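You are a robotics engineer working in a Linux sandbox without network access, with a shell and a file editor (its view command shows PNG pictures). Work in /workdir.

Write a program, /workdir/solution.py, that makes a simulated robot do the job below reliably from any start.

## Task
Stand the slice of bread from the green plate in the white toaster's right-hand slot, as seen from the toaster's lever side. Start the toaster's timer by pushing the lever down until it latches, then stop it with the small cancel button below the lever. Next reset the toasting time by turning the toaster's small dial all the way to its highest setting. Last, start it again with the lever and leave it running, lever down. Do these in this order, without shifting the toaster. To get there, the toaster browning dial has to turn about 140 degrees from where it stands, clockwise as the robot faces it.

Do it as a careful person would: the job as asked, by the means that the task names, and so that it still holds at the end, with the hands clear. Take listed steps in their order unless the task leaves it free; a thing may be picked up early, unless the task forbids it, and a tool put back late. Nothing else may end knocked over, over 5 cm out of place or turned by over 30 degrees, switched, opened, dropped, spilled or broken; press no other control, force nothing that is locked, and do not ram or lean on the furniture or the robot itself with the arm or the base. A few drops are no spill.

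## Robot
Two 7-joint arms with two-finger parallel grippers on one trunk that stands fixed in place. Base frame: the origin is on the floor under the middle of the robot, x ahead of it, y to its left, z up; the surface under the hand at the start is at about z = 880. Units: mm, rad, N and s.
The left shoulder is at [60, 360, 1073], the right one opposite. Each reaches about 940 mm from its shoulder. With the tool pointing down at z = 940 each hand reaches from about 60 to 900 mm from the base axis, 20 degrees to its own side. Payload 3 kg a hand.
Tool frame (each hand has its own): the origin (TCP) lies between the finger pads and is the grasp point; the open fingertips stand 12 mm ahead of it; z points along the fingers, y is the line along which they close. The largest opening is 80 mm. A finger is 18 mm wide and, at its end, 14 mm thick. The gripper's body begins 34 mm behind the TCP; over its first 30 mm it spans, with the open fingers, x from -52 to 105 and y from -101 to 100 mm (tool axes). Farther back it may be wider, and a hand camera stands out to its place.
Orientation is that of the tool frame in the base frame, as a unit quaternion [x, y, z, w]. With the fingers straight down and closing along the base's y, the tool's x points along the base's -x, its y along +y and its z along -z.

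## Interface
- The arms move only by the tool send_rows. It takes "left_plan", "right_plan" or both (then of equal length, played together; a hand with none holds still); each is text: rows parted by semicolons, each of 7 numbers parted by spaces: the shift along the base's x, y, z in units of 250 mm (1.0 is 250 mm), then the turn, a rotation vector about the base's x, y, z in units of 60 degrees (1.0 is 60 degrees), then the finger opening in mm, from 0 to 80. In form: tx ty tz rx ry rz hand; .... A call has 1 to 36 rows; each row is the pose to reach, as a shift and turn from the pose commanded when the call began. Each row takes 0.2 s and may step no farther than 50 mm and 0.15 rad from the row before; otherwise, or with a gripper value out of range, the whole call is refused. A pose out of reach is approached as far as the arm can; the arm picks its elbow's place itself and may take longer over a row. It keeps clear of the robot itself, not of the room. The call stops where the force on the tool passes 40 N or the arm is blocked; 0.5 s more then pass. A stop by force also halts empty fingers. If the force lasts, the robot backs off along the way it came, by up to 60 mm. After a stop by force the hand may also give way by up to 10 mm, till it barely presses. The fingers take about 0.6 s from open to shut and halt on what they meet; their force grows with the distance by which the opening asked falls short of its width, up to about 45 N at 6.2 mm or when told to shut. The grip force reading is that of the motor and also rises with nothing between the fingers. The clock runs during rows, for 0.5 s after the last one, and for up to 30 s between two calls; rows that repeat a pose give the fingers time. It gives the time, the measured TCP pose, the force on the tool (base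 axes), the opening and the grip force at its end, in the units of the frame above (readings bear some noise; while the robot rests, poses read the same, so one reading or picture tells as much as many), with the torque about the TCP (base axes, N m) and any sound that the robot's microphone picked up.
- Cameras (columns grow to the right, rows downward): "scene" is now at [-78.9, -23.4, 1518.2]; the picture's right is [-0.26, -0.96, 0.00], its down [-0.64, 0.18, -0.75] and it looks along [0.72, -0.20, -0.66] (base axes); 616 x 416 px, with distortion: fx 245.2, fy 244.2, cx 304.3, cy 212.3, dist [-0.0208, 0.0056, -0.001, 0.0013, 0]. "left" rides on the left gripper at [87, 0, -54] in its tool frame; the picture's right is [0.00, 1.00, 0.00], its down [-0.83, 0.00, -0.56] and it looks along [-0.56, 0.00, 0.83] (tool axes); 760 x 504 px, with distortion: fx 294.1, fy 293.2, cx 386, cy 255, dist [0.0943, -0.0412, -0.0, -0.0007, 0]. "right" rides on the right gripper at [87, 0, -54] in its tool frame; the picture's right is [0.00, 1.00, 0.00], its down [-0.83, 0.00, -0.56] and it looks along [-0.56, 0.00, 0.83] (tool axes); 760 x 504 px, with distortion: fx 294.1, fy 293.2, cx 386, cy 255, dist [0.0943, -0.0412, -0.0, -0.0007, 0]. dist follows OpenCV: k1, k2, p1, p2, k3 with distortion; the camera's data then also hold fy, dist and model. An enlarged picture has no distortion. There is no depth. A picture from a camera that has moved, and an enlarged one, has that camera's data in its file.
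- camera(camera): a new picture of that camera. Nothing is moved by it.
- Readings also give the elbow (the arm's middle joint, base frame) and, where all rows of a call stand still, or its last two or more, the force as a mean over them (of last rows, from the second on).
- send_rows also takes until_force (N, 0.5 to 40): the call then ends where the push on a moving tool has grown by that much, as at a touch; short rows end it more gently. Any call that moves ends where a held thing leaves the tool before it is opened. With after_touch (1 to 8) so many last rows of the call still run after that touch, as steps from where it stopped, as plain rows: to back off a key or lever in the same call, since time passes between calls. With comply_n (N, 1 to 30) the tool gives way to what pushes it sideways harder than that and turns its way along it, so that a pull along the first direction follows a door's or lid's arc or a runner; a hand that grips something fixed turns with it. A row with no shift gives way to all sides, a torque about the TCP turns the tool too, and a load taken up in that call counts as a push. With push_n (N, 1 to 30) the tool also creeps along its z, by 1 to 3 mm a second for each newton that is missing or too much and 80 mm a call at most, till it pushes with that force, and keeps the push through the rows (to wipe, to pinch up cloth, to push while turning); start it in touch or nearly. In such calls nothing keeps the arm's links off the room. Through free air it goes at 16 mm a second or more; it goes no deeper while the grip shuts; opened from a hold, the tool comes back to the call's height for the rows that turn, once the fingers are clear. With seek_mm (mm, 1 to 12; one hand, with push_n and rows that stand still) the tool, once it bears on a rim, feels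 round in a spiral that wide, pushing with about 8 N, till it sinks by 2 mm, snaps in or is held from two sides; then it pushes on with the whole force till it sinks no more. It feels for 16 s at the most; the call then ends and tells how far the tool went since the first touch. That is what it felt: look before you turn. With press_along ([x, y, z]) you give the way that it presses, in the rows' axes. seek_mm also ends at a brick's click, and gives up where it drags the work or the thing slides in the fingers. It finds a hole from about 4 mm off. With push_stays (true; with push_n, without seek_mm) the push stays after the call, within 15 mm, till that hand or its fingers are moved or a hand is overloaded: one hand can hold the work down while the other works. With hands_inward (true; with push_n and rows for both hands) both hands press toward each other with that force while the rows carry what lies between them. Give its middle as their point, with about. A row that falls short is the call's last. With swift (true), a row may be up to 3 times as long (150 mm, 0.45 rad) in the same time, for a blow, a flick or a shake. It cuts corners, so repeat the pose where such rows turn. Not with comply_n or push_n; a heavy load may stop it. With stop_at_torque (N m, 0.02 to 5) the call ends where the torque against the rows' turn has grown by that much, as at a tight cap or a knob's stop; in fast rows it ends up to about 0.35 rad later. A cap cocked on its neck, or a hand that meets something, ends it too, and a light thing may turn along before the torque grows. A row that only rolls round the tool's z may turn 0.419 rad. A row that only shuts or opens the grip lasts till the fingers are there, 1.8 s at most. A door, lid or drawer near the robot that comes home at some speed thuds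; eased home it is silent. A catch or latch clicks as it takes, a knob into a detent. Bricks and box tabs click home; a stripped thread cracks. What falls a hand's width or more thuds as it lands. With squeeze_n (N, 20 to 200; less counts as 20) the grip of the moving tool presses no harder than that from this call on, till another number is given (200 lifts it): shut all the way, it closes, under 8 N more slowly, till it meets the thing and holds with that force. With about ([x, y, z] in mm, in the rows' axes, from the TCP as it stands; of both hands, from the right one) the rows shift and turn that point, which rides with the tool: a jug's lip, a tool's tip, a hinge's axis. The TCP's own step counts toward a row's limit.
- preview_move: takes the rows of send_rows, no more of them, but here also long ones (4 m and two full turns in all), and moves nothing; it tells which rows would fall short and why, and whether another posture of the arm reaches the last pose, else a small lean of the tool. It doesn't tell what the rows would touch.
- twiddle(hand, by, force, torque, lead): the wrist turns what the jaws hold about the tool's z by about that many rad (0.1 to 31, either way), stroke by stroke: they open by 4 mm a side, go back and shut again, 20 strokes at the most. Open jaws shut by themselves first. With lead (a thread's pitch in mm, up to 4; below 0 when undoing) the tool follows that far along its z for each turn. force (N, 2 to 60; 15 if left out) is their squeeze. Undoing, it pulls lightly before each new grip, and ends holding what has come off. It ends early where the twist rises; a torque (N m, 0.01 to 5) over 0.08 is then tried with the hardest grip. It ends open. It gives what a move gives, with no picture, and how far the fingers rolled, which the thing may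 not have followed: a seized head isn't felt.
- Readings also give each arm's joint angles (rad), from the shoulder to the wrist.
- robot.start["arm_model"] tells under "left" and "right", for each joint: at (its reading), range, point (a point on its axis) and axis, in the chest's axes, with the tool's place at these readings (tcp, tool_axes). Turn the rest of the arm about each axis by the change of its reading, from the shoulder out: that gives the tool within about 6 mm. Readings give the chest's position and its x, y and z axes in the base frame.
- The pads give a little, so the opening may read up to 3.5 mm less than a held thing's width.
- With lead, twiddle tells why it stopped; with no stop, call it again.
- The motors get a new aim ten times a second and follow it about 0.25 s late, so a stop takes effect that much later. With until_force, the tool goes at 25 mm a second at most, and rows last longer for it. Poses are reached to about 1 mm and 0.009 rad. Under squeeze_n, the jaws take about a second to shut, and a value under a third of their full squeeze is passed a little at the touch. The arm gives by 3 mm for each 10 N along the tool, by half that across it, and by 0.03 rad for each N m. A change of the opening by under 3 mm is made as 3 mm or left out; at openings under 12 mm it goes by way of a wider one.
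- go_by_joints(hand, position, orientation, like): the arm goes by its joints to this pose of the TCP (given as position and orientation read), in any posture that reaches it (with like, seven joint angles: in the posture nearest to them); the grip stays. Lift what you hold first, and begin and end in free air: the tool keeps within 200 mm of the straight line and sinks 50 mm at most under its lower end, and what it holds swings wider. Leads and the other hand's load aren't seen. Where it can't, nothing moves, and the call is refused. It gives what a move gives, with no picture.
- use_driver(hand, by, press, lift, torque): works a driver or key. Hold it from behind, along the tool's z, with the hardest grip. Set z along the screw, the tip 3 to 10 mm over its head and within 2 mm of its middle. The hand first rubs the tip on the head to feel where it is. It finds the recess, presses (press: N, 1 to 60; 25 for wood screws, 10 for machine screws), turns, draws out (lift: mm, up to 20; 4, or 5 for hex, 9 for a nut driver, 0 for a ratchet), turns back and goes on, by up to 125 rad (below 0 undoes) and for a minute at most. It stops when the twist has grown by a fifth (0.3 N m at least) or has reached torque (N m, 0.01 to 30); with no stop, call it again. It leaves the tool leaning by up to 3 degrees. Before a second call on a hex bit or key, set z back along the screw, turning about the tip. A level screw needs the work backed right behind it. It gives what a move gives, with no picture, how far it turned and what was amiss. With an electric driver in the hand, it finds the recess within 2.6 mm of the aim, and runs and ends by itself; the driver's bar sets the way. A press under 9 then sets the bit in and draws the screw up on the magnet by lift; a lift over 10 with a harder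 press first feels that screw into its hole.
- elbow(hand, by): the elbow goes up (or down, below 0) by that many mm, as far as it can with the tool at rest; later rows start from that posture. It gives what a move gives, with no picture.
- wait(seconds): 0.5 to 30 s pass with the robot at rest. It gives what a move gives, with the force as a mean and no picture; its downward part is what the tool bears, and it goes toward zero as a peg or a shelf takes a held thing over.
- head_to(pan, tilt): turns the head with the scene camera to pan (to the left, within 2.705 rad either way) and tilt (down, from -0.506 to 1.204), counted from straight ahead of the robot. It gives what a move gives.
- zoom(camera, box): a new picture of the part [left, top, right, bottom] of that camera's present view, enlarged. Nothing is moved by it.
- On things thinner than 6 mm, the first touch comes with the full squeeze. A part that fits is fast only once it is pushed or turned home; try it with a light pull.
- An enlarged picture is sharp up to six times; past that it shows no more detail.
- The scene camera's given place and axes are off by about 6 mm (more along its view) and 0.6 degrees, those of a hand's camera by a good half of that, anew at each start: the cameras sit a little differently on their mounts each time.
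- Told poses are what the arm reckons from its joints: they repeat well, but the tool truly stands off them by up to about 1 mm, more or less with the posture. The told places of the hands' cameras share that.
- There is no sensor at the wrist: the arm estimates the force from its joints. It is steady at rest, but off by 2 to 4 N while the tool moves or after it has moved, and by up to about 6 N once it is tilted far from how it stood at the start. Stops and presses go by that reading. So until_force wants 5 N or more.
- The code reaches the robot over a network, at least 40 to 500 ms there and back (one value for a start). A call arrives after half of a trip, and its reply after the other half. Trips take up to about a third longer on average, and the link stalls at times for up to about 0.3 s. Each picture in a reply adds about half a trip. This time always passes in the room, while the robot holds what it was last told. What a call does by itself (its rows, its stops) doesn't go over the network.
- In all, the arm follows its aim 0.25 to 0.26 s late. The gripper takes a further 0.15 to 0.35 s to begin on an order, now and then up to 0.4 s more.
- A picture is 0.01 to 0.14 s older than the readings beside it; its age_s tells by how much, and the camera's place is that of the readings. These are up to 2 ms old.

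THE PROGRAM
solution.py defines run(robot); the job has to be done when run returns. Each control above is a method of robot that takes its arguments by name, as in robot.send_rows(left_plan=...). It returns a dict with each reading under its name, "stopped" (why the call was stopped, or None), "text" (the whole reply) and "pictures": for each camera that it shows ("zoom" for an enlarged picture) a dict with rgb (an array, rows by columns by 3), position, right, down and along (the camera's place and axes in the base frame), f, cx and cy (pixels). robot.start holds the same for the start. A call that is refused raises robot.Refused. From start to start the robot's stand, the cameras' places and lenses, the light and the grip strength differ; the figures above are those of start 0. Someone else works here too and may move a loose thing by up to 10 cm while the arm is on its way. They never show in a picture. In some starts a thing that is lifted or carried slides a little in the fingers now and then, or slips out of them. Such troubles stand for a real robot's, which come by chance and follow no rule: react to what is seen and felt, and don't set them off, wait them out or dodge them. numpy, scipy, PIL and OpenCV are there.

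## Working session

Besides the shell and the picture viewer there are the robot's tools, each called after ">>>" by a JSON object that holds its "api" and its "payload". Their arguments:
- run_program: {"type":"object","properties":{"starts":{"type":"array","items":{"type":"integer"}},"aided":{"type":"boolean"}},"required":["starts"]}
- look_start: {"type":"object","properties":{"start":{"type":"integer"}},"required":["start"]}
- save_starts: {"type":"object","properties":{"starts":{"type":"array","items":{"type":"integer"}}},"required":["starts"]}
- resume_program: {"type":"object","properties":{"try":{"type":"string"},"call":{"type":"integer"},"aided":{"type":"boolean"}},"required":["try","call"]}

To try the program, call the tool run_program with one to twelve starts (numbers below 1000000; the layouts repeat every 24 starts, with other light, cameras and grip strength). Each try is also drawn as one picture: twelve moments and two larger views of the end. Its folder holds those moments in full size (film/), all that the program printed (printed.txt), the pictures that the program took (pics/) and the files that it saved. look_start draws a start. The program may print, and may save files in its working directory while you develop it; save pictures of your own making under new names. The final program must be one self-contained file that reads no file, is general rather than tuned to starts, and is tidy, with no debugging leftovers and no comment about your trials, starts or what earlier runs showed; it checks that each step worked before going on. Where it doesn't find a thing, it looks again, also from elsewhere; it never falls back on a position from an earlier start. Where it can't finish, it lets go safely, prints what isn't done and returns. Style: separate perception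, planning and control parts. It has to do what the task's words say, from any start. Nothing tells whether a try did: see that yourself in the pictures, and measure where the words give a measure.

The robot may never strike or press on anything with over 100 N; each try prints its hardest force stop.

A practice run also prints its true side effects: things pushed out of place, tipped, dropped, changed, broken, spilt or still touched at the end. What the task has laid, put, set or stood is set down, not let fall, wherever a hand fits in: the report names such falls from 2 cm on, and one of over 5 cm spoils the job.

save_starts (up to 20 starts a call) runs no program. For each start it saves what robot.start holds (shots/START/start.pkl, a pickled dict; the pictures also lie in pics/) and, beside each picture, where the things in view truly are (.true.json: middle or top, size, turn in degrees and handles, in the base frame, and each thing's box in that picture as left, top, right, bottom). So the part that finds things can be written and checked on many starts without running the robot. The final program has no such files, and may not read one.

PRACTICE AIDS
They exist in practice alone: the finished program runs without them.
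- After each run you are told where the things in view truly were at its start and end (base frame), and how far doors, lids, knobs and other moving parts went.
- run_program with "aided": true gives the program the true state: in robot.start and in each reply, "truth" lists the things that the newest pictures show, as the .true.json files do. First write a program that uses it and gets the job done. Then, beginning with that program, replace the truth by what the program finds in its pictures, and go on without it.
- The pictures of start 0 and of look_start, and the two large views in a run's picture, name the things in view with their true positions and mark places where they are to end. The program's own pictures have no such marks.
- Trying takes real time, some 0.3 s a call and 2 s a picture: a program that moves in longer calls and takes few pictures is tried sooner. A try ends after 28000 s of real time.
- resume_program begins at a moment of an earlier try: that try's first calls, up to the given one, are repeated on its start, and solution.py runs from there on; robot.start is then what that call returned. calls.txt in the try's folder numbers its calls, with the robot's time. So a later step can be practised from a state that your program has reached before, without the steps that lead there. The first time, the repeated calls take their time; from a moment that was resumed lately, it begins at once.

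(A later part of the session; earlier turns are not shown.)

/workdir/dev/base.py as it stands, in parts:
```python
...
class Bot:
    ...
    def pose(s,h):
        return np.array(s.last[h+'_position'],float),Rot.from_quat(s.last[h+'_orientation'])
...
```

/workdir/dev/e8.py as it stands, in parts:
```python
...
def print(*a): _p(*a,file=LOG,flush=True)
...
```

View /workdir/runs/010_start1/film.png

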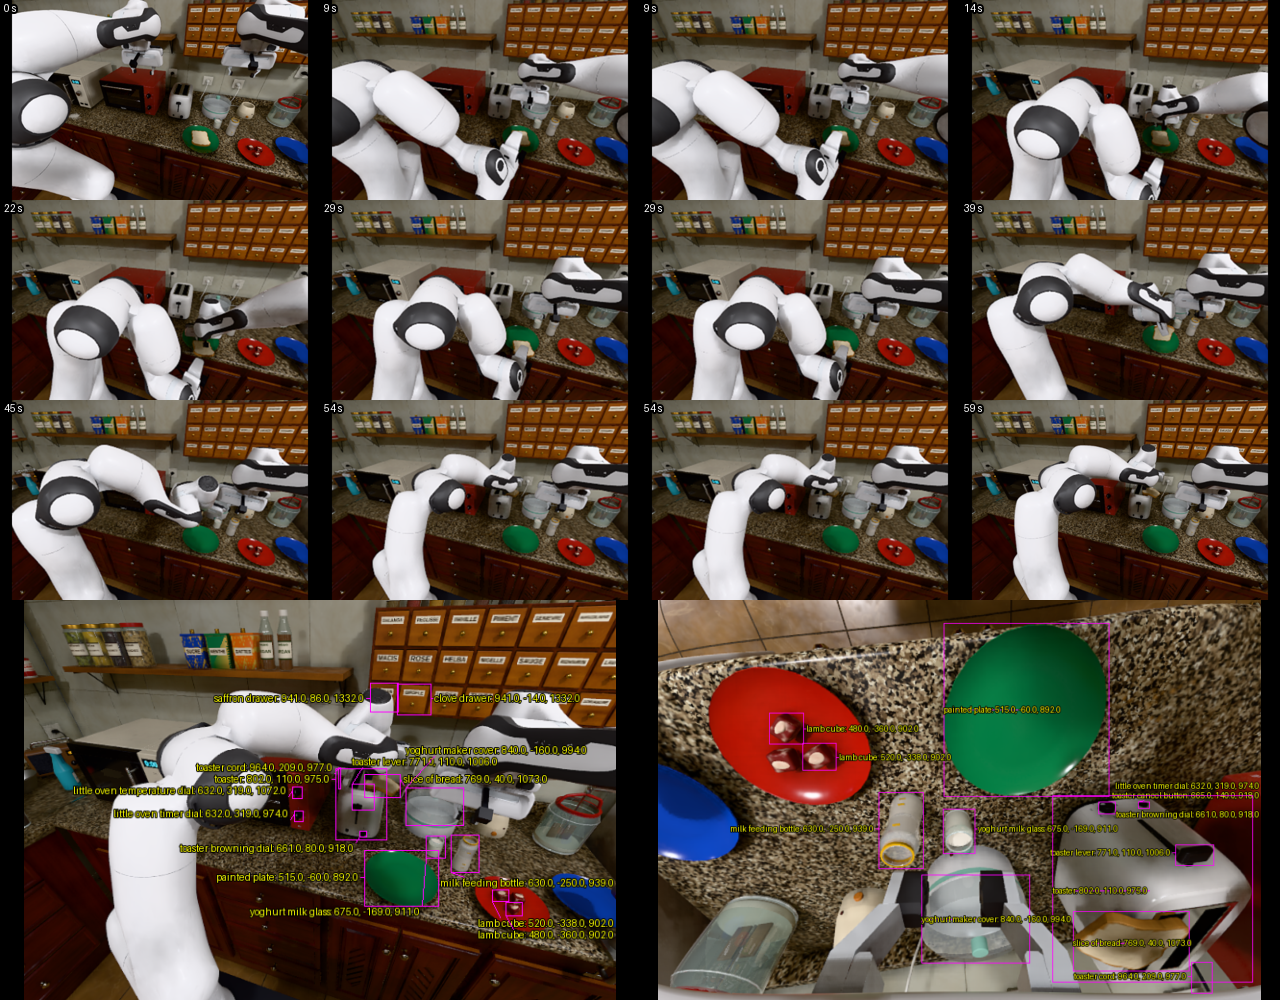

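```bash
cd /workdir; grep -h "stop stopped" runs/010_start5/log.txt | cut -c1-260; grep -h "stop stopped" runs/008_start0/printed.txt | head -1 | cut -c120-420; for i in 1 2 3 4 5 6 7 8 9 10; do grep -o "w [45]\.[0-9] [0-9.]*" runs/010_start$i/log.txt | awk '{printf "%s ",$3}'; echo; done
mkdir -p src; cat > src/a_head.py <<'EOF'
"""Stand a slice of bread in a toaster's right slot, start it, cancel it, turn it up fully and start it again.

The file has four parts: geometry and object models, perception, planning, and control; the job at the
end strings them together. Lengths are in mm and angles in degrees, in the robot's base frame.
"""
from dataclasses import dataclass

import cv2
import numpy as np
from scipy import ndimage, optimize
from scipy.spatial.transform import Rotation

# ======================================================================================================
# Geometry and object models
# ======================================================================================================

X, Y, Z = np.eye(3)
COUNTER_Z = 880.0


def vec(*values):
    return np.array(values, float)


def unit(vector):
    return np.asarray(vector, float) / np.linalg.norm(vector)


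def turn(axis, degrees):
    return Rotation.from_rotvec(unit(axis) * np.radians(degrees))


def heading(degrees):
    """The level unit vector that many degrees to the left of straight ahead."""
    return turn(Z, degrees).apply(X)


def lifted(points, z):
    """The points moved to height z."""
    points = np.array(points, float)
    points[..., 2] = z
    return points


def fingers_down(lean=0.0, yaw=0.0):
    """Tool orientation with the fingers down, leaning forward by lean, the camera on the near side."""
    return turn(Z, yaw) * turn(Y, 180.0 - lean)


@dataclass
class Pose:
    position: np.ndarray
    rotation: Rotation

    def shifted(self, shift):
        return Pose(self.position + shift, self.rotation)

    def turned(self, rotation, about):
        return Pose(about + rotation.apply(self.position - about), rotation * self.rotation)

    def axis(self, axis):
        return self.rotation.apply(axis)

    def point(self, local):
        return self.position + self.rotation.apply(local)

    def local(self, points):
        return self.rotation.inv().apply(points - self.position)

    def gap(self, other):
        """Distance and angle to another pose."""
        angle = np.degrees((other.rotation * self.rotation.inv()).magnitude())
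        return float(np.linalg.norm(other.position - self.position)), float(angle)

    def blend(self, other, share):
        step = (other.rotation * self.rotation.inv()).as_rotvec() * share
        return Pose(self.position + (other.position - self.position) * share,
                    Rotation.from_rotvec(step) * self.rotation)


class Toaster(Pose):
    """The toaster's frame: on the counter under the middle of its lever side, x inward, y to the left."""
    HEIGHT = 190.0
    SLOT_SPAN = (52.0, 218.0)
    SLOT_OFFSET = 28.0
    SLOT_HALF_WIDTH = 16.0
    SLOT_FLOOR = 119.0
    LEVER_UP = vec(-25.5, 0.0, 158.0)
    LEVER_HALF_HEIGHT = 6.0
    LEVER_TRAVEL = 76.0
    BUTTON = vec(-4.5, 30.0, 38.0)
    BUTTON_RADIUS = 6.0
    BUTTON_TRAVEL = 2.0
    DIAL = vec(-11.5, -30.0, 38.0)
    DIAL_RADIUS = 11.8
    DIAL_HIGHEST = 250.0

    @classmethod
    def at(cls, x, y, yaw):
        return cls(vec(x, y, COUNTER_Z), turn(Z, yaw))

    @property
    def yaw(self):
        return float(np.degrees(self.rotation.as_rotvec()[2]))


@dataclass
class Plate:
    centre: np.ndarray
    RADIUS = 110.0
    RIM_Z = COUNTER_Z + 25.0
    WELL_RADIUS = 62.0
    WELL_Z = COUNTER_Z + 11.0

    def distance(self, points):
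        return np.linalg.norm((np.asarray(points) - self.centre)[..., :2], axis=-1)


class Trouble(Exception):
    """A step that could not be done or confirmed."""
EOF
cat > src/b_view.py <<'EOF'


# ======================================================================================================
# Perception
# ======================================================================================================

class View:
    """A picture with its camera model."""

    def __init__(self, picture, shift=(0.0, 0.0, 0.0)):
        self.rgb = np.asarray(picture["rgb"], np.float32)
        self.position = np.asarray(picture["position"], float) + shift
        self.axes = np.array([picture["right"], picture["down"], picture["along"]], float)
        self.focal = vec(picture["f"], picture.get("fy") or picture["f"])
        self.middle = vec(picture["cx"], picture["cy"])
        self.lens = np.zeros(5) if picture.get("dist") is None else np.asarray(picture["dist"], float)
        self.size = vec(self.rgb.shape[1], self.rgb.shape[0])

    def pixels(self, points):
        """Where points appear; those behind the camera or far to its side land outside the picture."""
        seen = (np.asarray(points, float) - self.position) @ self.axes.T
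        x, y = np.moveaxis(seen[..., :2] / np.maximum(seen[..., 2:], 1e-3), -1, 0)
        k1, k2, p1, p2, k3 = self.lens
        r2 = np.minimum(x * x + y * y, 2.6)
        radial = 1 + r2 * (k1 + r2 * (k2 + r2 * k3))
        bent = np.stack([x * radial + 2 * p1 * x * y + p2 * (r2 + 2 * x * x),
                         y * radial + 2 * p2 * x * y + p1 * (r2 + 2 * y * y)], -1)
        return np.where((seen[..., 2:] > 5) & (r2[..., None] < 2.6), bent * self.focal + self.middle, -100.0)

    def shows(self, points):
        pixels = self.pixels(points)
        return np.all((pixels >= 0) & (pixels <= self.size - 1), axis=-1)

    def sample(self, points, image=None):
        """The picture's values (or those of an image of its size) at a 2D array of points; 0 outside."""
        pixels = np.clip(self.pixels(points), -100, 10000).astype(np.float32)
        return cv2.remap(self.rgb if image is None else image, pixels, None, cv2.INTER_LINEAR)

    def box(self, points):
        """The part of the picture around the points, as left, top, right, bottom."""
        pixels = np.clip(self.pixels(points), 0, self.size)
        return [int(v) for v in (*pixels.min(0), *pixels.max(0))]


def sheet(centre, rows_along, columns_along, half_rows, half_columns, step):
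    """A rectangular grid of points around centre, for straightening the picture of a plane."""
    rows = np.arange(-half_rows, half_rows + step / 2, step)
    columns = np.arange(-half_columns, half_columns + step / 2, step)
    return centre + rows[:, None, None] * rows_along + columns[None, :, None] * columns_along


def blur(image, sigma):
    return cv2.GaussianBlur(np.asarray(image, np.float32), (0, 0), sigma)


def opened(mask, size):
    disc = cv2.getStructuringElement(cv2.MORPH_ELLIPSE, (size, size))
    return cv2.morphologyEx(mask.astype(np.uint8), cv2.MORPH_OPEN, disc) > 0


def blobs(mask):
    """The connected parts of a mask, largest first."""
    labels, count = ndimage.label(mask)
    order = np.argsort(-np.bincount(labels.ravel(), minlength=count + 1)[1:])
    return [labels == k + 1 for k in order[:12]]


def border(mask):
    """Row and column indices along the outer border of a mask's largest part."""
    contours, _ = cv2.findContours(mask.astype(np.uint8), cv2.RETR_EXTERNAL, cv2.CHAIN_APPROX_NONE)
    columns, rows = max(contours, key=cv2.contourArea)[:, 0].T
    return rows, columns
EOF
cat > src/c_toaster.py <<'EOF'


# ---- the toaster -------------------------------------------------------------------------------------

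def line(start, end, count):
    return np.linspace(np.array(start, float), np.array(end, float), count)


def ring(centre, radius, count=12):
    angles = np.linspace(0, 2 * np.pi, count, endpoint=False)
    return centre + radius * np.stack([0 * angles, np.sin(angles), np.cos(angles)], -1)


def toaster_pattern(margin):
    """Pairs of point sets, dark and white, that lie a margin to either side of the toaster's edges."""
    top, (near, far) = Toaster.HEIGHT, Toaster.SLOT_SPAN
    outer = Toaster.SLOT_OFFSET + Toaster.SLOT_HALF_WIDTH - margin
    frame = Toaster.SLOT_OFFSET + Toaster.SLOT_HALF_WIDTH + 8 + min(margin, 5)
    pairs = []
    for side in (-1, 1):
        middle = side * Toaster.SLOT_OFFSET
        for start, end in ((near + 10, (near + far) / 2), ((near + far) / 2, far - 10)):
            pairs.append((line((start, side * outer, top), (end, side * outer, top), 6),
                          line((start, side * frame, top), (end, side * frame, top), 6)))
        for edge, inward in ((near, 1), (far, -1)):
            dark, white = edge + inward * (margin + 2), edge - inward * (margin + 10)
            pairs.append((line((dark, middle - 6, top), (dark, middle + 6, top), 6),
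                          line((white, middle - 6, top), (white, middle + 6, top), 6)))
    return np.array(pairs)


def front_pattern():
    """Pairs of point sets, dark and white, for the dial, the button and the lever's track."""
    def beside(centre, reach):
        return np.concatenate([line(centre + (0, side * reach, -3), centre + (0, side * reach, 3), 3)
                               for side in (-1, 1)])
    on_face = vec(0, 1, 1)
    return np.array([(ring(Toaster.DIAL + 4 * X, 4, 6), beside(Toaster.DIAL * on_face, 22)),
                     (ring(Toaster.BUTTON, 1.5, 6), beside(Toaster.BUTTON * on_face, 16)),
                     (line((0, 0, 95), (0, 0, 125), 6), beside(vec(0, 0, 110), 25))])


def pattern_contrast(view, whiteness, pattern, placements):
    """For each placement (x, y, yaw) and pair of the pattern, the contrast between white and dark."""
    placements = np.atleast_2d(placements)
    yaw = np.radians(placements[:, 2:])
    u, v, w = pattern.reshape(-1, 3).T
    points = np.stack([placements[:, :1] + u * np.cos(yaw) - v * np.sin(yaw),
                       placements[:, 1:2] + u * np.sin(yaw) + v * np.cos(yaw),
                       COUNTER_Z + w + 0 * yaw], -1)
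    values = view.sample(points, whiteness).reshape(len(placements), *pattern.shape[:3])
    dark, white = values[:, :, 0].mean(-1), values[:, :, 1].mean(-1)
    inside = values.min((2, 3)) > 0
    return inside * (white - dark) / (white + dark + 30)


def fit_pattern(view, pattern, placement, sigma, reach):
    whiteness = blur(view.rgb.min(-1), sigma) + 1
    simplex = placement + np.vstack([np.zeros(3), np.diag([reach, reach, reach / 2])])
    best = optimize.minimize(lambda p: -pattern_contrast(view, whiteness, pattern, p).mean(), placement,
                             method="Nelder-Mead", options={"initial_simplex": simplex, "xatol": 0.05})
    return best.x, -best.fun


def find_toaster(view, near=None):
    """Search the counter, or the surroundings of an earlier find, for the toaster's slots and controls."""
    if near is None:
        ranges = np.arange(480, 900, 10), np.arange(-500, 500, 7), np.arange(-30, 31, 10)
    else:
        offsets = np.arange(-120, 121, 6)
        ranges = near.position[0] + offsets, near.position[1] + offsets, near.yaw + np.arange(-20, 21, 5)
    placements = np.stack(np.meshgrid(*ranges), -1).reshape(-1, 3).astype(float)
    rough = toaster_pattern(10.0)
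    whole = np.concatenate([rough, front_pattern()])
    whiteness = blur(view.rgb.min(-1), 1.0) + 1
    scores = np.concatenate([pattern_contrast(view, whiteness, rough, part).mean(1)
                             for part in np.array_split(placements, len(placements) // 4000 + 1)])
    fits = [fit_pattern(view, whole, placements[k], 0.8, 6.0) for k in np.argsort(-scores)[:6]]
    placement, score = max(fits, key=lambda fit: fit[1])
    find_toaster.score = score
    if score < 0.3:
        return None
    if near is not None:
        placement, _ = fit_pattern(view, toaster_pattern(1.5), placement, 1.5, 3.0)
    return Toaster.at(*placement)
EOF
cat > dev/lib.py <<'EOF'
import glob,pickle,json,sys,time
exec(''.join(open(f).read() for f in sorted(glob.glob('/workdir/src/*.py'))))
np.set_printoptions(precision=1, suppress=True, linewidth=200)
def shot(i):
    s=pickle.load(open(f'/workdir/shots/{i}/start.pkl','rb'))
    T={t['name']:t for c in ['scene','left','right'] for t in json.load(open(f'/workdir/shots/{i}/pics/000_{c}.true.json'))['things']}
    return s,T
EOF
cat > dev/t4.py <<'EOF'
from lib import *
for i in range(0,40,2):
    s,T=shot(i); l=np.array(T['toaster lever']['handles'][0]); t0=time.time()
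    t=find_toaster(View(s['pictures']['scene']))
    print(i,None if t is None else (t.position[:2]-l[:2]-[15.5,0],round(t.yaw,1)),round(find_toaster.score,2),round(time.time()-t0,1))
EOF
python3 dev/t4.py
```

```text
 right t 28.8 p [ 489.3 -221.5 1137.5] cmd [ 566. -309. 1178.] rerr 0.5 F [2.8, 0.4, 0.3] T [-0.1, 0.15, 0.1] w 24.1 0.0 stop stopped in row 1 (left hand): the held thing left the tool; the commanded pose is now the measured one ['stopped in row 1 (left hand):
 left t 39.1 p [ 537.8  -84.2 1104.6] cmd [ 592.    0. 1190.] rerr 13.8 F [-1.2, -0.9, 0.1] T [-0.05, -0.29, 0.12] w 4.6 2.5 stop stopped in row 4 (left hand): the force on the tool passed its limit at 40 N (the readings are from after the stop) (hand on the o
 left t 40.6 p [ 559.8  -75.  1109.2] cmd [ 782.   32. 1195.] rerr 14.2 F [1.6, -0.7, 0.7] T [0.02, 0.22, -0.03] w 4.6 2.7 stop stopped in row 3 (left hand): the force on the tool passed its limit at 40 N (the readings are from after the stop) (hand on the oth
 34.8 stop stopped in row 16 (left hand): the force on the tool changed by as much as was asked; the commanded pose now lies on the row's line, as far along as the tool got ["stopped in row 16 (left hand): the force on the tool changed by as much as was asked; the commanded pose now lies on the row's
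3.4 2.3 2.6 2.4 2.9 2.3 
4.6 3.0 2.5 2.3 2.9 2.1 
3.6 2.8 2.6 2.3 2.3 2.1 
4.0 3.4 2.6 2.4 2.4 2.5 
3.7 2.9 2.7 2.5 2.7 1.8 
3.5 2.9 2.6 2.7 3.1 2.5 
4.2 2.7 2.6 2.1 2.9 2.7 
3.6 2.2 2.9 2.4 2.5 2.7 
3.9 2.8 2.1 2.7 3.0 2.6 
3.5 2.7 2.3 2.6 2.3 2.6 
0 (array([ 4.3, -0.8]), -0.7) 0.6 0.4
2 (array([4.8, 8.4]), 0.3) 0.71 0.4
4 (array([7.1, 5.7]), 0.4) 0.7 0.4
6 (array([-2.4,  4.8]), 0.2) 0.67 0.4
8 (array([2.4, 9. ]), 0.3) 0.62 0.4
10 (array([ 0.8, -5.6]), -0.8) 0.57 0.4
12 (array([3.1, 2.2]), 0.6) 0.7 0.4
14 (array([-7.3,  0.1]), 0.6) 0.62 0.4
16 (array([-14.7,  11.5]), 0.2) 0.69 0.4
18 (array([-2.9,  4.3]), -0.8) 0.71 0.4
20 (array([8.6, 6.9]), -2.0) 0.65 0.4
22 (array([3. , 7.1]), 0.5) 0.73 0.4
24 (array([ 9.6, -2.9]), -0.3) 0.72 0.3
26 (array([3.7, 3.2]), -0.9) 0.64 0.4
28 (array([16.8, -4.9]), -0.4) 0.66 0.4
30 (array([-2.6, 10.1]), 1.1) 0.68 0.4
32 (array([-25.9,  -4.9]), -0.8) 0.6 0.3
34 (array([-12.5,   9.8]), 0.5) 0.68 0.4
36 (array([30.9, -2.4]), 0.2) 0.66 0.4
38 (array([-5.7,  8.4]), 1.0) 0.63 0.4
```

```bash
cd /workdir && ls -la . src dev && cat src/*.py
```

```text
.:
total 48
drwxr-xr-x  9 agent agent 4096 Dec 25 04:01 .
drwxr-xr-x 22 root  root  4096 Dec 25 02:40 ..
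drwxr-xr-x  2 agent agent 4096 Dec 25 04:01 dev
drwxr-xr-x  2 agent agent 4096 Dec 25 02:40 pics
drwxr-xr-x 19 agent agent 4096 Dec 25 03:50 runs
drwxr-xr-x 42 agent agent 4096 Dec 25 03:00 shots
-rw-r--r--  1 agent agent 6532 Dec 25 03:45 solution.py
drwxr-xr-x  2 agent agent 4096 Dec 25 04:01 src
drwxr-xr-x  3 agent agent 4096 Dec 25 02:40 start0
drwxr-xr-x  2 agent agent 4096 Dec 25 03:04 v

dev:
total 80
drwxr-xr-x 2 agent agent 4096 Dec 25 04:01 .
drwxr-xr-x 9 agent agent 4096 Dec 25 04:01 ..
-rw-r--r-- 1 agent agent 4197 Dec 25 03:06 base.py
-rw-r--r-- 1 agent agent  838 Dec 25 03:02 e1.py
-rw-r--r-- 1 agent agent 1542 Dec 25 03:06 e2.py
-rw-r--r-- 1 agent agent 1463 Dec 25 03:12 e3.py
-rw-r--r-- 1 agent agent  874 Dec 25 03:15 e4.py
-rw-r--r-- 1 agent agent 1266 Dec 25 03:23 e5.py
-rw-r--r-- 1 agent agent  896 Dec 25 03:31 e6.py
-rw-r--r-- 1 agent agent  975 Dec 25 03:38 e7.py
-rw-r--r-- 1 agent agent 1990 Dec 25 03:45 e8.py
-rw-r--r-- 1 agent agent 1899 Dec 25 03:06 kin.py
-rw-r--r-- 1 agent agent  399 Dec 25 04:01 lib.py
-rw-r--r-- 1 agent agent  585 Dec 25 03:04 mont.py
-rw-r--r-- 1 agent agent  749 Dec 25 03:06 t1.py
-rw-r--r-- 1 agent agent 2106 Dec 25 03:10 t2.py
-rw-r--r-- 1 agent agent  595 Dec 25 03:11 t3.py
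-rw-r--r-- 1 agent agent  304 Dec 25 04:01 t4.py
-rw-r--r-- 1 agent agent  345 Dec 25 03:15 tr.py

src:
total 24
drwxr-xr-x 2 agent agent 4096 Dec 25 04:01 .
drwxr-xr-x 9 agent agent 4096 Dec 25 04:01 ..
-rw-r--r-- 1 agent agent 3536 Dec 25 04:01 a_head.py
-rw-r--r-- 1 agent agent 3459 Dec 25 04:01 b_view.py
-rw-r--r-- 1 agent agent 4392 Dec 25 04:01 c_toaster.py
"""Stand a slice of bread in a toaster's right slot, start it, cancel it, turn it up fully and start it again.

The file has four parts: geometry and object models, perception, planning, and control; the job at the
end strings them together. Lengths are in mm and angles in degrees, in the robot's base frame.
"""
from dataclasses import dataclass

import cv2
import numpy as np
from scipy import ndimage, optimize
from scipy.spatial.transform import Rotation

# ======================================================================================================
# Geometry and object models
# ======================================================================================================

X, Y, Z = np.eye(3)
COUNTER_Z = 880.0


def vec(*values):
    return np.array(values, float)


def unit(vector):
    return np.asarray(vector, float) / np.linalg.norm(vector)


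def turn(axis, degrees):
    return Rotation.from_rotvec(unit(axis) * np.radians(degrees))


def heading(degrees):
    """The level unit vector that many degrees to the left of straight ahead."""
    return turn(Z, degrees).apply(X)


def lifted(points, z):
    """The points moved to height z."""
    points = np.array(points, float)
    points[..., 2] = z
    return points


def fingers_down(lean=0.0, yaw=0.0):
    """Tool orientation with the fingers down, leaning forward by lean, the camera on the near side."""
    return turn(Z, yaw) * turn(Y, 180.0 - lean)


@dataclass
class Pose:
    position: np.ndarray
    rotation: Rotation

    def shifted(self, shift):
        return Pose(self.position + shift, self.rotation)

    def turned(self, rotation, about):
        return Pose(about + rotation.apply(self.position - about), rotation * self.rotation)

    def axis(self, axis):
        return self.rotation.apply(axis)

    def point(self, local):
        return self.position + self.rotation.apply(local)

    def local(self, points):
        return self.rotation.inv().apply(points - self.position)

    def gap(self, other):
        """Distance and angle to another pose."""
        angle = np.degrees((other.rotation * self.rotation.inv()).magnitude())
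        return float(np.linalg.norm(other.position - self.position)), float(angle)

    def blend(self, other, share):
        step = (other.rotation * self.rotation.inv()).as_rotvec() * share
        return Pose(self.position + (other.position - self.position) * share,
                    Rotation.from_rotvec(step) * self.rotation)


class Toaster(Pose):
    """The toaster's frame: on the counter under the middle of its lever side, x inward, y to the left."""
    HEIGHT = 190.0
    SLOT_SPAN = (52.0, 218.0)
    SLOT_OFFSET = 28.0
    SLOT_HALF_WIDTH = 16.0
    SLOT_FLOOR = 119.0
    LEVER_UP = vec(-25.5, 0.0, 158.0)
    LEVER_HALF_HEIGHT = 6.0
    LEVER_TRAVEL = 76.0
    BUTTON = vec(-4.5, 30.0, 38.0)
    BUTTON_RADIUS = 6.0
    BUTTON_TRAVEL = 2.0
    DIAL = vec(-11.5, -30.0, 38.0)
    DIAL_RADIUS = 11.8
    DIAL_HIGHEST = 250.0

    @classmethod
    def at(cls, x, y, yaw):
        return cls(vec(x, y, COUNTER_Z), turn(Z, yaw))

    @property
    def yaw(self):
        return float(np.degrees(self.rotation.as_rotvec()[2]))


@dataclass
class Plate:
    centre: np.ndarray
    RADIUS = 110.0
    RIM_Z = COUNTER_Z + 25.0
    WELL_RADIUS = 62.0
    WELL_Z = COUNTER_Z + 11.0

    def distance(self, points):
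        return np.linalg.norm((np.asarray(points) - self.centre)[..., :2], axis=-1)


class Trouble(Exception):
    """A step that could not be done or confirmed."""


# ======================================================================================================
# Perception
# ======================================================================================================

class View:
    """A picture with its camera model."""

    def __init__(self, picture, shift=(0.0, 0.0, 0.0)):
        self.rgb = np.asarray(picture["rgb"], np.float32)
        self.position = np.asarray(picture["position"], float) + shift
        self.axes = np.array([picture["right"], picture["down"], picture["along"]], float)
        self.focal = vec(picture["f"], picture.get("fy") or picture["f"])
        self.middle = vec(picture["cx"], picture["cy"])
        self.lens = np.zeros(5) if picture.get("dist") is None else np.asarray(picture["dist"], float)
        self.size = vec(self.rgb.shape[1], self.rgb.shape[0])

    def pixels(self, points):
        """Where points appear; those behind the camera or far to its side land outside the picture."""
        seen = (np.asarray(points, float) - self.position) @ self.axes.T
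        x, y = np.moveaxis(seen[..., :2] / np.maximum(seen[..., 2:], 1e-3), -1, 0)
        k1, k2, p1, p2, k3 = self.lens
        r2 = np.minimum(x * x + y * y, 2.6)
        radial = 1 + r2 * (k1 + r2 * (k2 + r2 * k3))
        bent = np.stack([x * radial + 2 * p1 * x * y + p2 * (r2 + 2 * x * x),
                         y * radial + 2 * p2 * x * y + p1 * (r2 + 2 * y * y)], -1)
        return np.where((seen[..., 2:] > 5) & (r2[..., None] < 2.6), bent * self.focal + self.middle, -100.0)

    def shows(self, points):
        pixels = self.pixels(points)
        return np.all((pixels >= 0) & (pixels <= self.size - 1), axis=-1)

    def sample(self, points, image=None):
        """The picture's values (or those of an image of its size) at a 2D array of points; 0 outside."""
        pixels = np.clip(self.pixels(points), -100, 10000).astype(np.float32)
        return cv2.remap(self.rgb if image is None else image, pixels, None, cv2.INTER_LINEAR)

    def box(self, points):
        """The part of the picture around the points, as left, top, right, bottom."""
        pixels = np.clip(self.pixels(points), 0, self.size)
        return [int(v) for v in (*pixels.min(0), *pixels.max(0))]


def sheet(centre, rows_along, columns_along, half_rows, half_columns, step):
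    """A rectangular grid of points around centre, for straightening the picture of a plane."""
    rows = np.arange(-half_rows, half_rows + step / 2, step)
    columns = np.arange(-half_columns, half_columns + step / 2, step)
    return centre + rows[:, None, None] * rows_along + columns[None, :, None] * columns_along


def blur(image, sigma):
    return cv2.GaussianBlur(np.asarray(image, np.float32), (0, 0), sigma)


def opened(mask, size):
    disc = cv2.getStructuringElement(cv2.MORPH_ELLIPSE, (size, size))
    return cv2.morphologyEx(mask.astype(np.uint8), cv2.MORPH_OPEN, disc) > 0


def blobs(mask):
    """The connected parts of a mask, largest first."""
    labels, count = ndimage.label(mask)
    order = np.argsort(-np.bincount(labels.ravel(), minlength=count + 1)[1:])
    return [labels == k + 1 for k in order[:12]]


def border(mask):
    """Row and column indices along the outer border of a mask's largest part."""
    contours, _ = cv2.findContours(mask.astype(np.uint8), cv2.RETR_EXTERNAL, cv2.CHAIN_APPROX_NONE)
    columns, rows = max(contours, key=cv2.contourArea)[:, 0].T
    return rows, columns


# ---- the toaster -------------------------------------------------------------------------------------

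def line(start, end, count):
    return np.linspace(np.array(start, float), np.array(end, float), count)


def ring(centre, radius, count=12):
    angles = np.linspace(0, 2 * np.pi, count, endpoint=False)
    return centre + radius * np.stack([0 * angles, np.sin(angles), np.cos(angles)], -1)


def toaster_pattern(margin):
    """Pairs of point sets, dark and white, that lie a margin to either side of the toaster's edges."""
    top, (near, far) = Toaster.HEIGHT, Toaster.SLOT_SPAN
    outer = Toaster.SLOT_OFFSET + Toaster.SLOT_HALF_WIDTH - margin
    frame = Toaster.SLOT_OFFSET + Toaster.SLOT_HALF_WIDTH + 8 + min(margin, 5)
    pairs = []
    for side in (-1, 1):
        middle = side * Toaster.SLOT_OFFSET
        for start, end in ((near + 10, (near + far) / 2), ((near + far) / 2, far - 10)):
            pairs.append((line((start, side * outer, top), (end, side * outer, top), 6),
                          line((start, side * frame, top), (end, side * frame, top), 6)))
        for edge, inward in ((near, 1), (far, -1)):
            dark, white = edge + inward * (margin + 2), edge - inward * (margin + 10)
            pairs.append((line((dark, middle - 6, top), (dark, middle + 6, top), 6),
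                          line((white, middle - 6, top), (white, middle + 6, top), 6)))
    return np.array(pairs)


def front_pattern():
    """Pairs of point sets, dark and white, for the dial, the button and the lever's track."""
    def beside(centre, reach):
        return np.concatenate([line(centre + (0, side * reach, -3), centre + (0, side * reach, 3), 3)
                               for side in (-1, 1)])
    on_face = vec(0, 1, 1)
    return np.array([(ring(Toaster.DIAL + 4 * X, 4, 6), beside(Toaster.DIAL * on_face, 22)),
                     (ring(Toaster.BUTTON, 1.5, 6), beside(Toaster.BUTTON * on_face, 16)),
                     (line((0, 0, 95), (0, 0, 125), 6), beside(vec(0, 0, 110), 25))])


def pattern_contrast(view, whiteness, pattern, placements):
    """For each placement (x, y, yaw) and pair of the pattern, the contrast between white and dark."""
    placements = np.atleast_2d(placements)
    yaw = np.radians(placements[:, 2:])
    u, v, w = pattern.reshape(-1, 3).T
    points = np.stack([placements[:, :1] + u * np.cos(yaw) - v * np.sin(yaw),
                       placements[:, 1:2] + u * np.sin(yaw) + v * np.cos(yaw),
                       COUNTER_Z + w + 0 * yaw], -1)
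    values = view.sample(points, whiteness).reshape(len(placements), *pattern.shape[:3])
    dark, white = values[:, :, 0].mean(-1), values[:, :, 1].mean(-1)
    inside = values.min((2, 3)) > 0
    return inside * (white - dark) / (white + dark + 30)


def fit_pattern(view, pattern, placement, sigma, reach):
    whiteness = blur(view.rgb.min(-1), sigma) + 1
    simplex = placement + np.vstack([np.zeros(3), np.diag([reach, reach, reach / 2])])
    best = optimize.minimize(lambda p: -pattern_contrast(view, whiteness, pattern, p).mean(), placement,
                             method="Nelder-Mead", options={"initial_simplex": simplex, "xatol": 0.05})
    return best.x, -best.fun


def find_toaster(view, near=None):
    """Search the counter, or the surroundings of an earlier find, for the toaster's slots and controls."""
    if near is None:
        ranges = np.arange(480, 900, 10), np.arange(-500, 500, 7), np.arange(-30, 31, 10)
    else:
        offsets = np.arange(-120, 121, 6)
        ranges = near.position[0] + offsets, near.position[1] + offsets, near.yaw + np.arange(-20, 21, 5)
    placements = np.stack(np.meshgrid(*ranges), -1).reshape(-1, 3).astype(float)
    rough = toaster_pattern(10.0)
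    whole = np.concatenate([rough, front_pattern()])
    whiteness = blur(view.rgb.min(-1), 1.0) + 1
    scores = np.concatenate([pattern_contrast(view, whiteness, rough, part).mean(1)
                             for part in np.array_split(placements, len(placements) // 4000 + 1)])
    fits = [fit_pattern(view, whole, placements[k], 0.8, 6.0) for k in np.argsort(-scores)[:6]]
    placement, score = max(fits, key=lambda fit: fit[1])
    find_toaster.score = score
    if score < 0.3:
        return None
    if near is not None:
        placement, _ = fit_pattern(view, toaster_pattern(1.5), placement, 1.5, 3.0)
    return Toaster.at(*placement)
```

```bash
cd /workdir && cat dev/base.py dev/tr.py dev/e8.py dev/lib.py dev/t4.py dev/mont.py
```

```text
import numpy as np, cv2, pickle, math
from scipy.spatial.transform import Rotation as Rot, Slerp
np.set_printoptions(precision=1, suppress=True, linewidth=200)
def unit(v):
    v=np.asarray(v,float); return v/np.linalg.norm(v)
def frame(z,y):
    z=unit(z); y=np.asarray(y,float); y=unit(y-z*(y@z)); return Rot.from_matrix(np.c_[np.cross(y,z),y,z])
def rv(axis,deg): return Rot.from_rotvec(unit(axis)*np.radians(deg))
DOWN=frame([0,0,-1],[0,1,0])
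X,Y,Z=np.eye(3)
class Bot:
    def __init__(s,robot):
        s.r=robot; s.last=robot.start; s.n=0
        s.grip={h:min(80.,float(s.last[h+'_grip_width'])) for h in('left','right')}
        s.cmd={h:s.pose(h) for h in('left','right')}
    def pose(s,h):
        return np.array(s.last[h+'_position'],float),Rot.from_quat(s.last[h+'_orientation'])
    def say(s,h,tag=''):
        L=s.last; p,R=s.pose(h)
        extra=[l for l in L['text'].split('\n') if not l.startswith(('left_','right_','time','chest','head')) and 'joints allow' not in l]
        print(tag,h,'t',L['time'],'p',p,'cmd',s.cmd[h][0],'rerr %.1f'%np.degrees((R*s.cmd[h][1].inv()).magnitude()),'F',L[h+'_wrist_force'],'T',L[h+'_wrist_torque'],'w',L[h+'_grip_width'],L[h+'_grasp_force'],'stop',L['stopped'],extra)
    def path(s,h,way,step=40,turn=.12,hold=0,tag='',**kw):
        p0,R0=s.cmd[h]; rows=[]; p,R,g=p0,R0,s.grip[h]
        for w in way:
            q=p if w[0] is None else np.asarray(w[0],float); S=R if w[1] is None else w[1]
            g2=w[2] if len(w)>2 and w[2] is not None else g
            d=(S*R.inv()).as_rotvec()
            n=max(1,int(np.ceil(max(np.linalg.norm(q-p)/step,np.linalg.norm(d)/turn))))
            for i in range(1,n+1): rows.append((p+(q-p)*i/n,Rot.from_rotvec(d*i/n)*R,g2))
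            p,R,g=q,S,g2
        rows+= [rows[-1]]*hold
        for k in range(0,len(rows),36):
            p0,R0=s.cmd[h]; ch=rows[k:k+36]
            txt=';'.join(' '.join('%.5f'%v for v in [*((a-p0)/250),*((b*R0.inv()).as_rotvec()/np.radians(60)),c]) for a,b,c in ch)
            s.last=s.r.send_rows(**{h+'_plan':txt},**kw)
            s.cmd[h]=ch[-1][:2]; s.grip[h]=ch[-1][2]
            s.say(h,tag)
            if s.last['stopped'] or 'out of reach' in s.last['text']:
                s.cmd[h]=s.pose(h); break
        return s.last
    def move(s,h,p=None,R=None,g=None,**kw): return s.path(h,[(p,R,g)],**kw)
    def joints(s,h,p,R,like=None):
        kw={} if like is None else {'like':list(like)}
        s.last=s.r.go_by_joints(hand=h,position=[float(v) for v in p],orientation=[float(v) for v in R.as_quat()],**kw)
        s.cmd[h]=(np.asarray(p,float),R); s.say(h,'joints'); print(s.last[h+'_joint angles'])
    def save(s,name,pic):
        pickle.dump({'pic':pic,'read':{k:v for k,v in s.last.items() if k!='pictures'}},open(name+'.pkl','wb'))
        cv2.imwrite(name+'.png',pic['rgb'][...,::-1])
    def cam(s,c,name=None):
        pic=s.r.camera(camera=c)['pictures'][c]
        if name: s.save(name,pic)
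        return pic
    def zoom(s,c,box,name=None):
        pic=s.r.zoom(camera=c,box=[int(round(b)) for b in box])['pictures']['zoom']
        if name: s.save(name,pic)
        return pic
def project(pic,P):
    d=np.atleast_2d(P)-np.asarray(pic['position'])
    z=d@np.asarray(pic['along']); x=d@np.asarray(pic['right'])/z; y=d@np.asarray(pic['down'])/z
    if pic.get('dist') is not None:
        k1,k2,p1,p2,k3=pic['dist']; r=x*x+y*y; f=1+k1*r+k2*r*r+k3*r**3
        x,y=x*f+2*p1*x*y+p2*(r+2*x*x),y*f+p1*(r+2*y*y)+2*p2*x*y
    return np.c_[pic['cx']+pic['f']*x,pic['cy']+pic.get('fy',pic['f'])*y]
def rays(pic,uv):
    uv=np.atleast_2d(np.asarray(uv,float))
    K=np.array([[pic['f'],0,pic['cx']],[0,pic.get('fy',pic['f']),pic['cy']],[0,0,1]])
    n=cv2.undistortPoints(uv[:,None],K,np.asarray(pic.get('dist',np.zeros(5)),float))[:,0]
    d=n[:,:1]*np.asarray(pic['right'])+n[:,1:]*np.asarray(pic['down'])+np.asarray(pic['along'])
    return d/np.linalg.norm(d,axis=1)[:,None]
def onplane(pic,uv,ax,val):
    d=rays(pic,uv); o=np.asarray(pic['position']); return o+d*((val-o[ax])/d[:,ax])[:,None]
def boxat(pic,P,half):
    u,v=project(pic,P)[0]; H,W=pic['rgb'].shape[:2]
    return [max(0,u-half),max(0,v-half),min(W,u+half),min(H,v+half)]
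def truth(b,name='slice of bread',cam='right'):
    r=b.r.camera(camera=cam); T=r['truth']
    t=[t for t in T if t['name']==name]
    print('TRUTH',name,[{k:v for k,v in x.items() if k in('centre','corners','top_z','now','yaw','tilt')} for x in t],[(x['centre'],x['yaw']) for x in T if 'plate' in x['name']][:1])
    return t[0] if t else None
LOG=open('log.txt','w')
_p=print
def print(*a): _p(*a,file=LOG,flush=True)
def run(robot):
    b=Bot(robot)
    t=[t for t in robot.start['truth'] if t['name']=='slice of bread'][0]; c0=c=np.array(t['centre'])
    d=np.array([t for t in robot.start['truth'] if t['name']=='toaster lever'][0]['handles'][0])
    b.move('right',c+[60,0,200],rv(Y,15)*DOWN,g=24)
    t=truth(b); c=np.array(t['centre'])
    b.move('left',[400,150,1150],DOWN)
    R=frame(rv(Z,-18).apply([1,0,0]),[0,0,1])
    b.joints('left',[c[0]-170,c[1]+30,1050],R,like=[1.1,.5,.1,2.35,-2.2,1.6,1.3])
    b.move('left',[c[0]-200,c[1],925],R,g=40)
    a=rv(Z,10).apply(X); Rp=rv(Z,10)*DOWN
    for k in range(2):
        s=c+a*71; s[2]=899+12
        b.move('right',s+[0,0,30],Rp)
        c=np.array(truth(b)['centre'])
    if np.linalg.norm(c-c0)>3: _p('MOVED',c-c0); return
    b.move('right',s,Rp,step=5,until_force=5)
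    e=s-a*15; e[2]=895+12
    b.path('right',[(e,Rp),(e-a*75,Rp)],step=4,until_force=8)
    e=e-a*75
    b.path('right',[(e+a*5,Rp),(e+a*5+[0,0,60],Rp),(c+[-46,-90,230],DOWN)])
    t=truth(b); c=np.array(t['centre'])
    B=rv(Z,10)*rv(Y,8); a=B.apply(X); n=B.apply(Z)
    R=frame(rv(n,-28).apply(a),n); z=R.apply(Z)
    g=c-a*49; g[2]=912
    b.move('left',g-z*40,R,g=40)
    b.move('left',g,R,step=8,until_force=6)
    b.move('left',g=5,hold=3)
    truth(b,cam='left')
    b.move('right',c0+[50,-200,280],DOWN)
    ax=B.apply(Y); piv=g+a*105
    way=[(piv+rv(ax,t).apply(g-piv)+[0,0,t*.2],rv(ax,t)*R) for t in range(5,83,7)]
    b.path('left',way,step=20)
    truth(b,cam='left')
    R=rv(Y,-30)*DOWN
    for p in ([c0[0]+20,c0[1],1100],[d[0]-60,d[1]-60,1190],[d[0]+130,d[1]-28,1195]):
        b.move('left',p,R,step=25)
        t=truth(b,cam='left')
        if t: _p(np.array(t['centre'])-p,end='')
    b.move('left',[d[0]+130,d[1]-28,1105],R,step=10)
    t=truth(b,cam='left')
    b.move('left',g=30,hold=3)
    b.move('left',[d[0]+90,d[1]-28,1160],R)
    t=truth(b,cam='left'); _p(t and t['centre'])
import glob,pickle,json,sys,time
exec(''.join(open(f).read() for f in sorted(glob.glob('/workdir/src/*.py'))))
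np.set_printoptions(precision=1, suppress=True, linewidth=200)
def shot(i):
    s=pickle.load(open(f'/workdir/shots/{i}/start.pkl','rb'))
    T={t['name']:t for c in ['scene','left','right'] for t in json.load(open(f'/workdir/shots/{i}/pics/000_{c}.true.json'))['things']}
    return s,T
from lib import *
for i in range(0,40,2):
    s,T=shot(i); l=np.array(T['toaster lever']['handles'][0]); t0=time.time()
    t=find_toaster(View(s['pictures']['scene']))
    print(i,None if t is None else (t.position[:2]-l[:2]-[15.5,0],round(t.yaw,1)),round(find_toaster.score,2),round(time.time()-t0,1))
import sys,cv2,numpy as np
out=sys.argv[1]; cols=int(sys.argv[2]); w=int(sys.argv[3]); fs=sys.argv[4:]
ims=[]
for f in fs:
    im=cv2.imread(f)
    if im is None: im=np.zeros((100,150,3),np.uint8)
    im=cv2.resize(im,(w,int(im.shape[0]*w/im.shape[1])),interpolation=cv2.INTER_AREA)
    cv2.putText(im,'/'.join(f.split('/')[-2:])[-34:],(3,12),0,.42,(0,255,255),1); ims.append(im)
h=max(i.shape[0] for i in ims); rows=(len(ims)+cols-1)//cols
W=np.zeros((h*rows,w*cols,3),np.uint8)
for k,im in enumerate(ims): W[k//cols*h:k//cols*h+im.shape[0],k%cols*w:k%cols*w+w]=im
cv2.imwrite(out,W)
```

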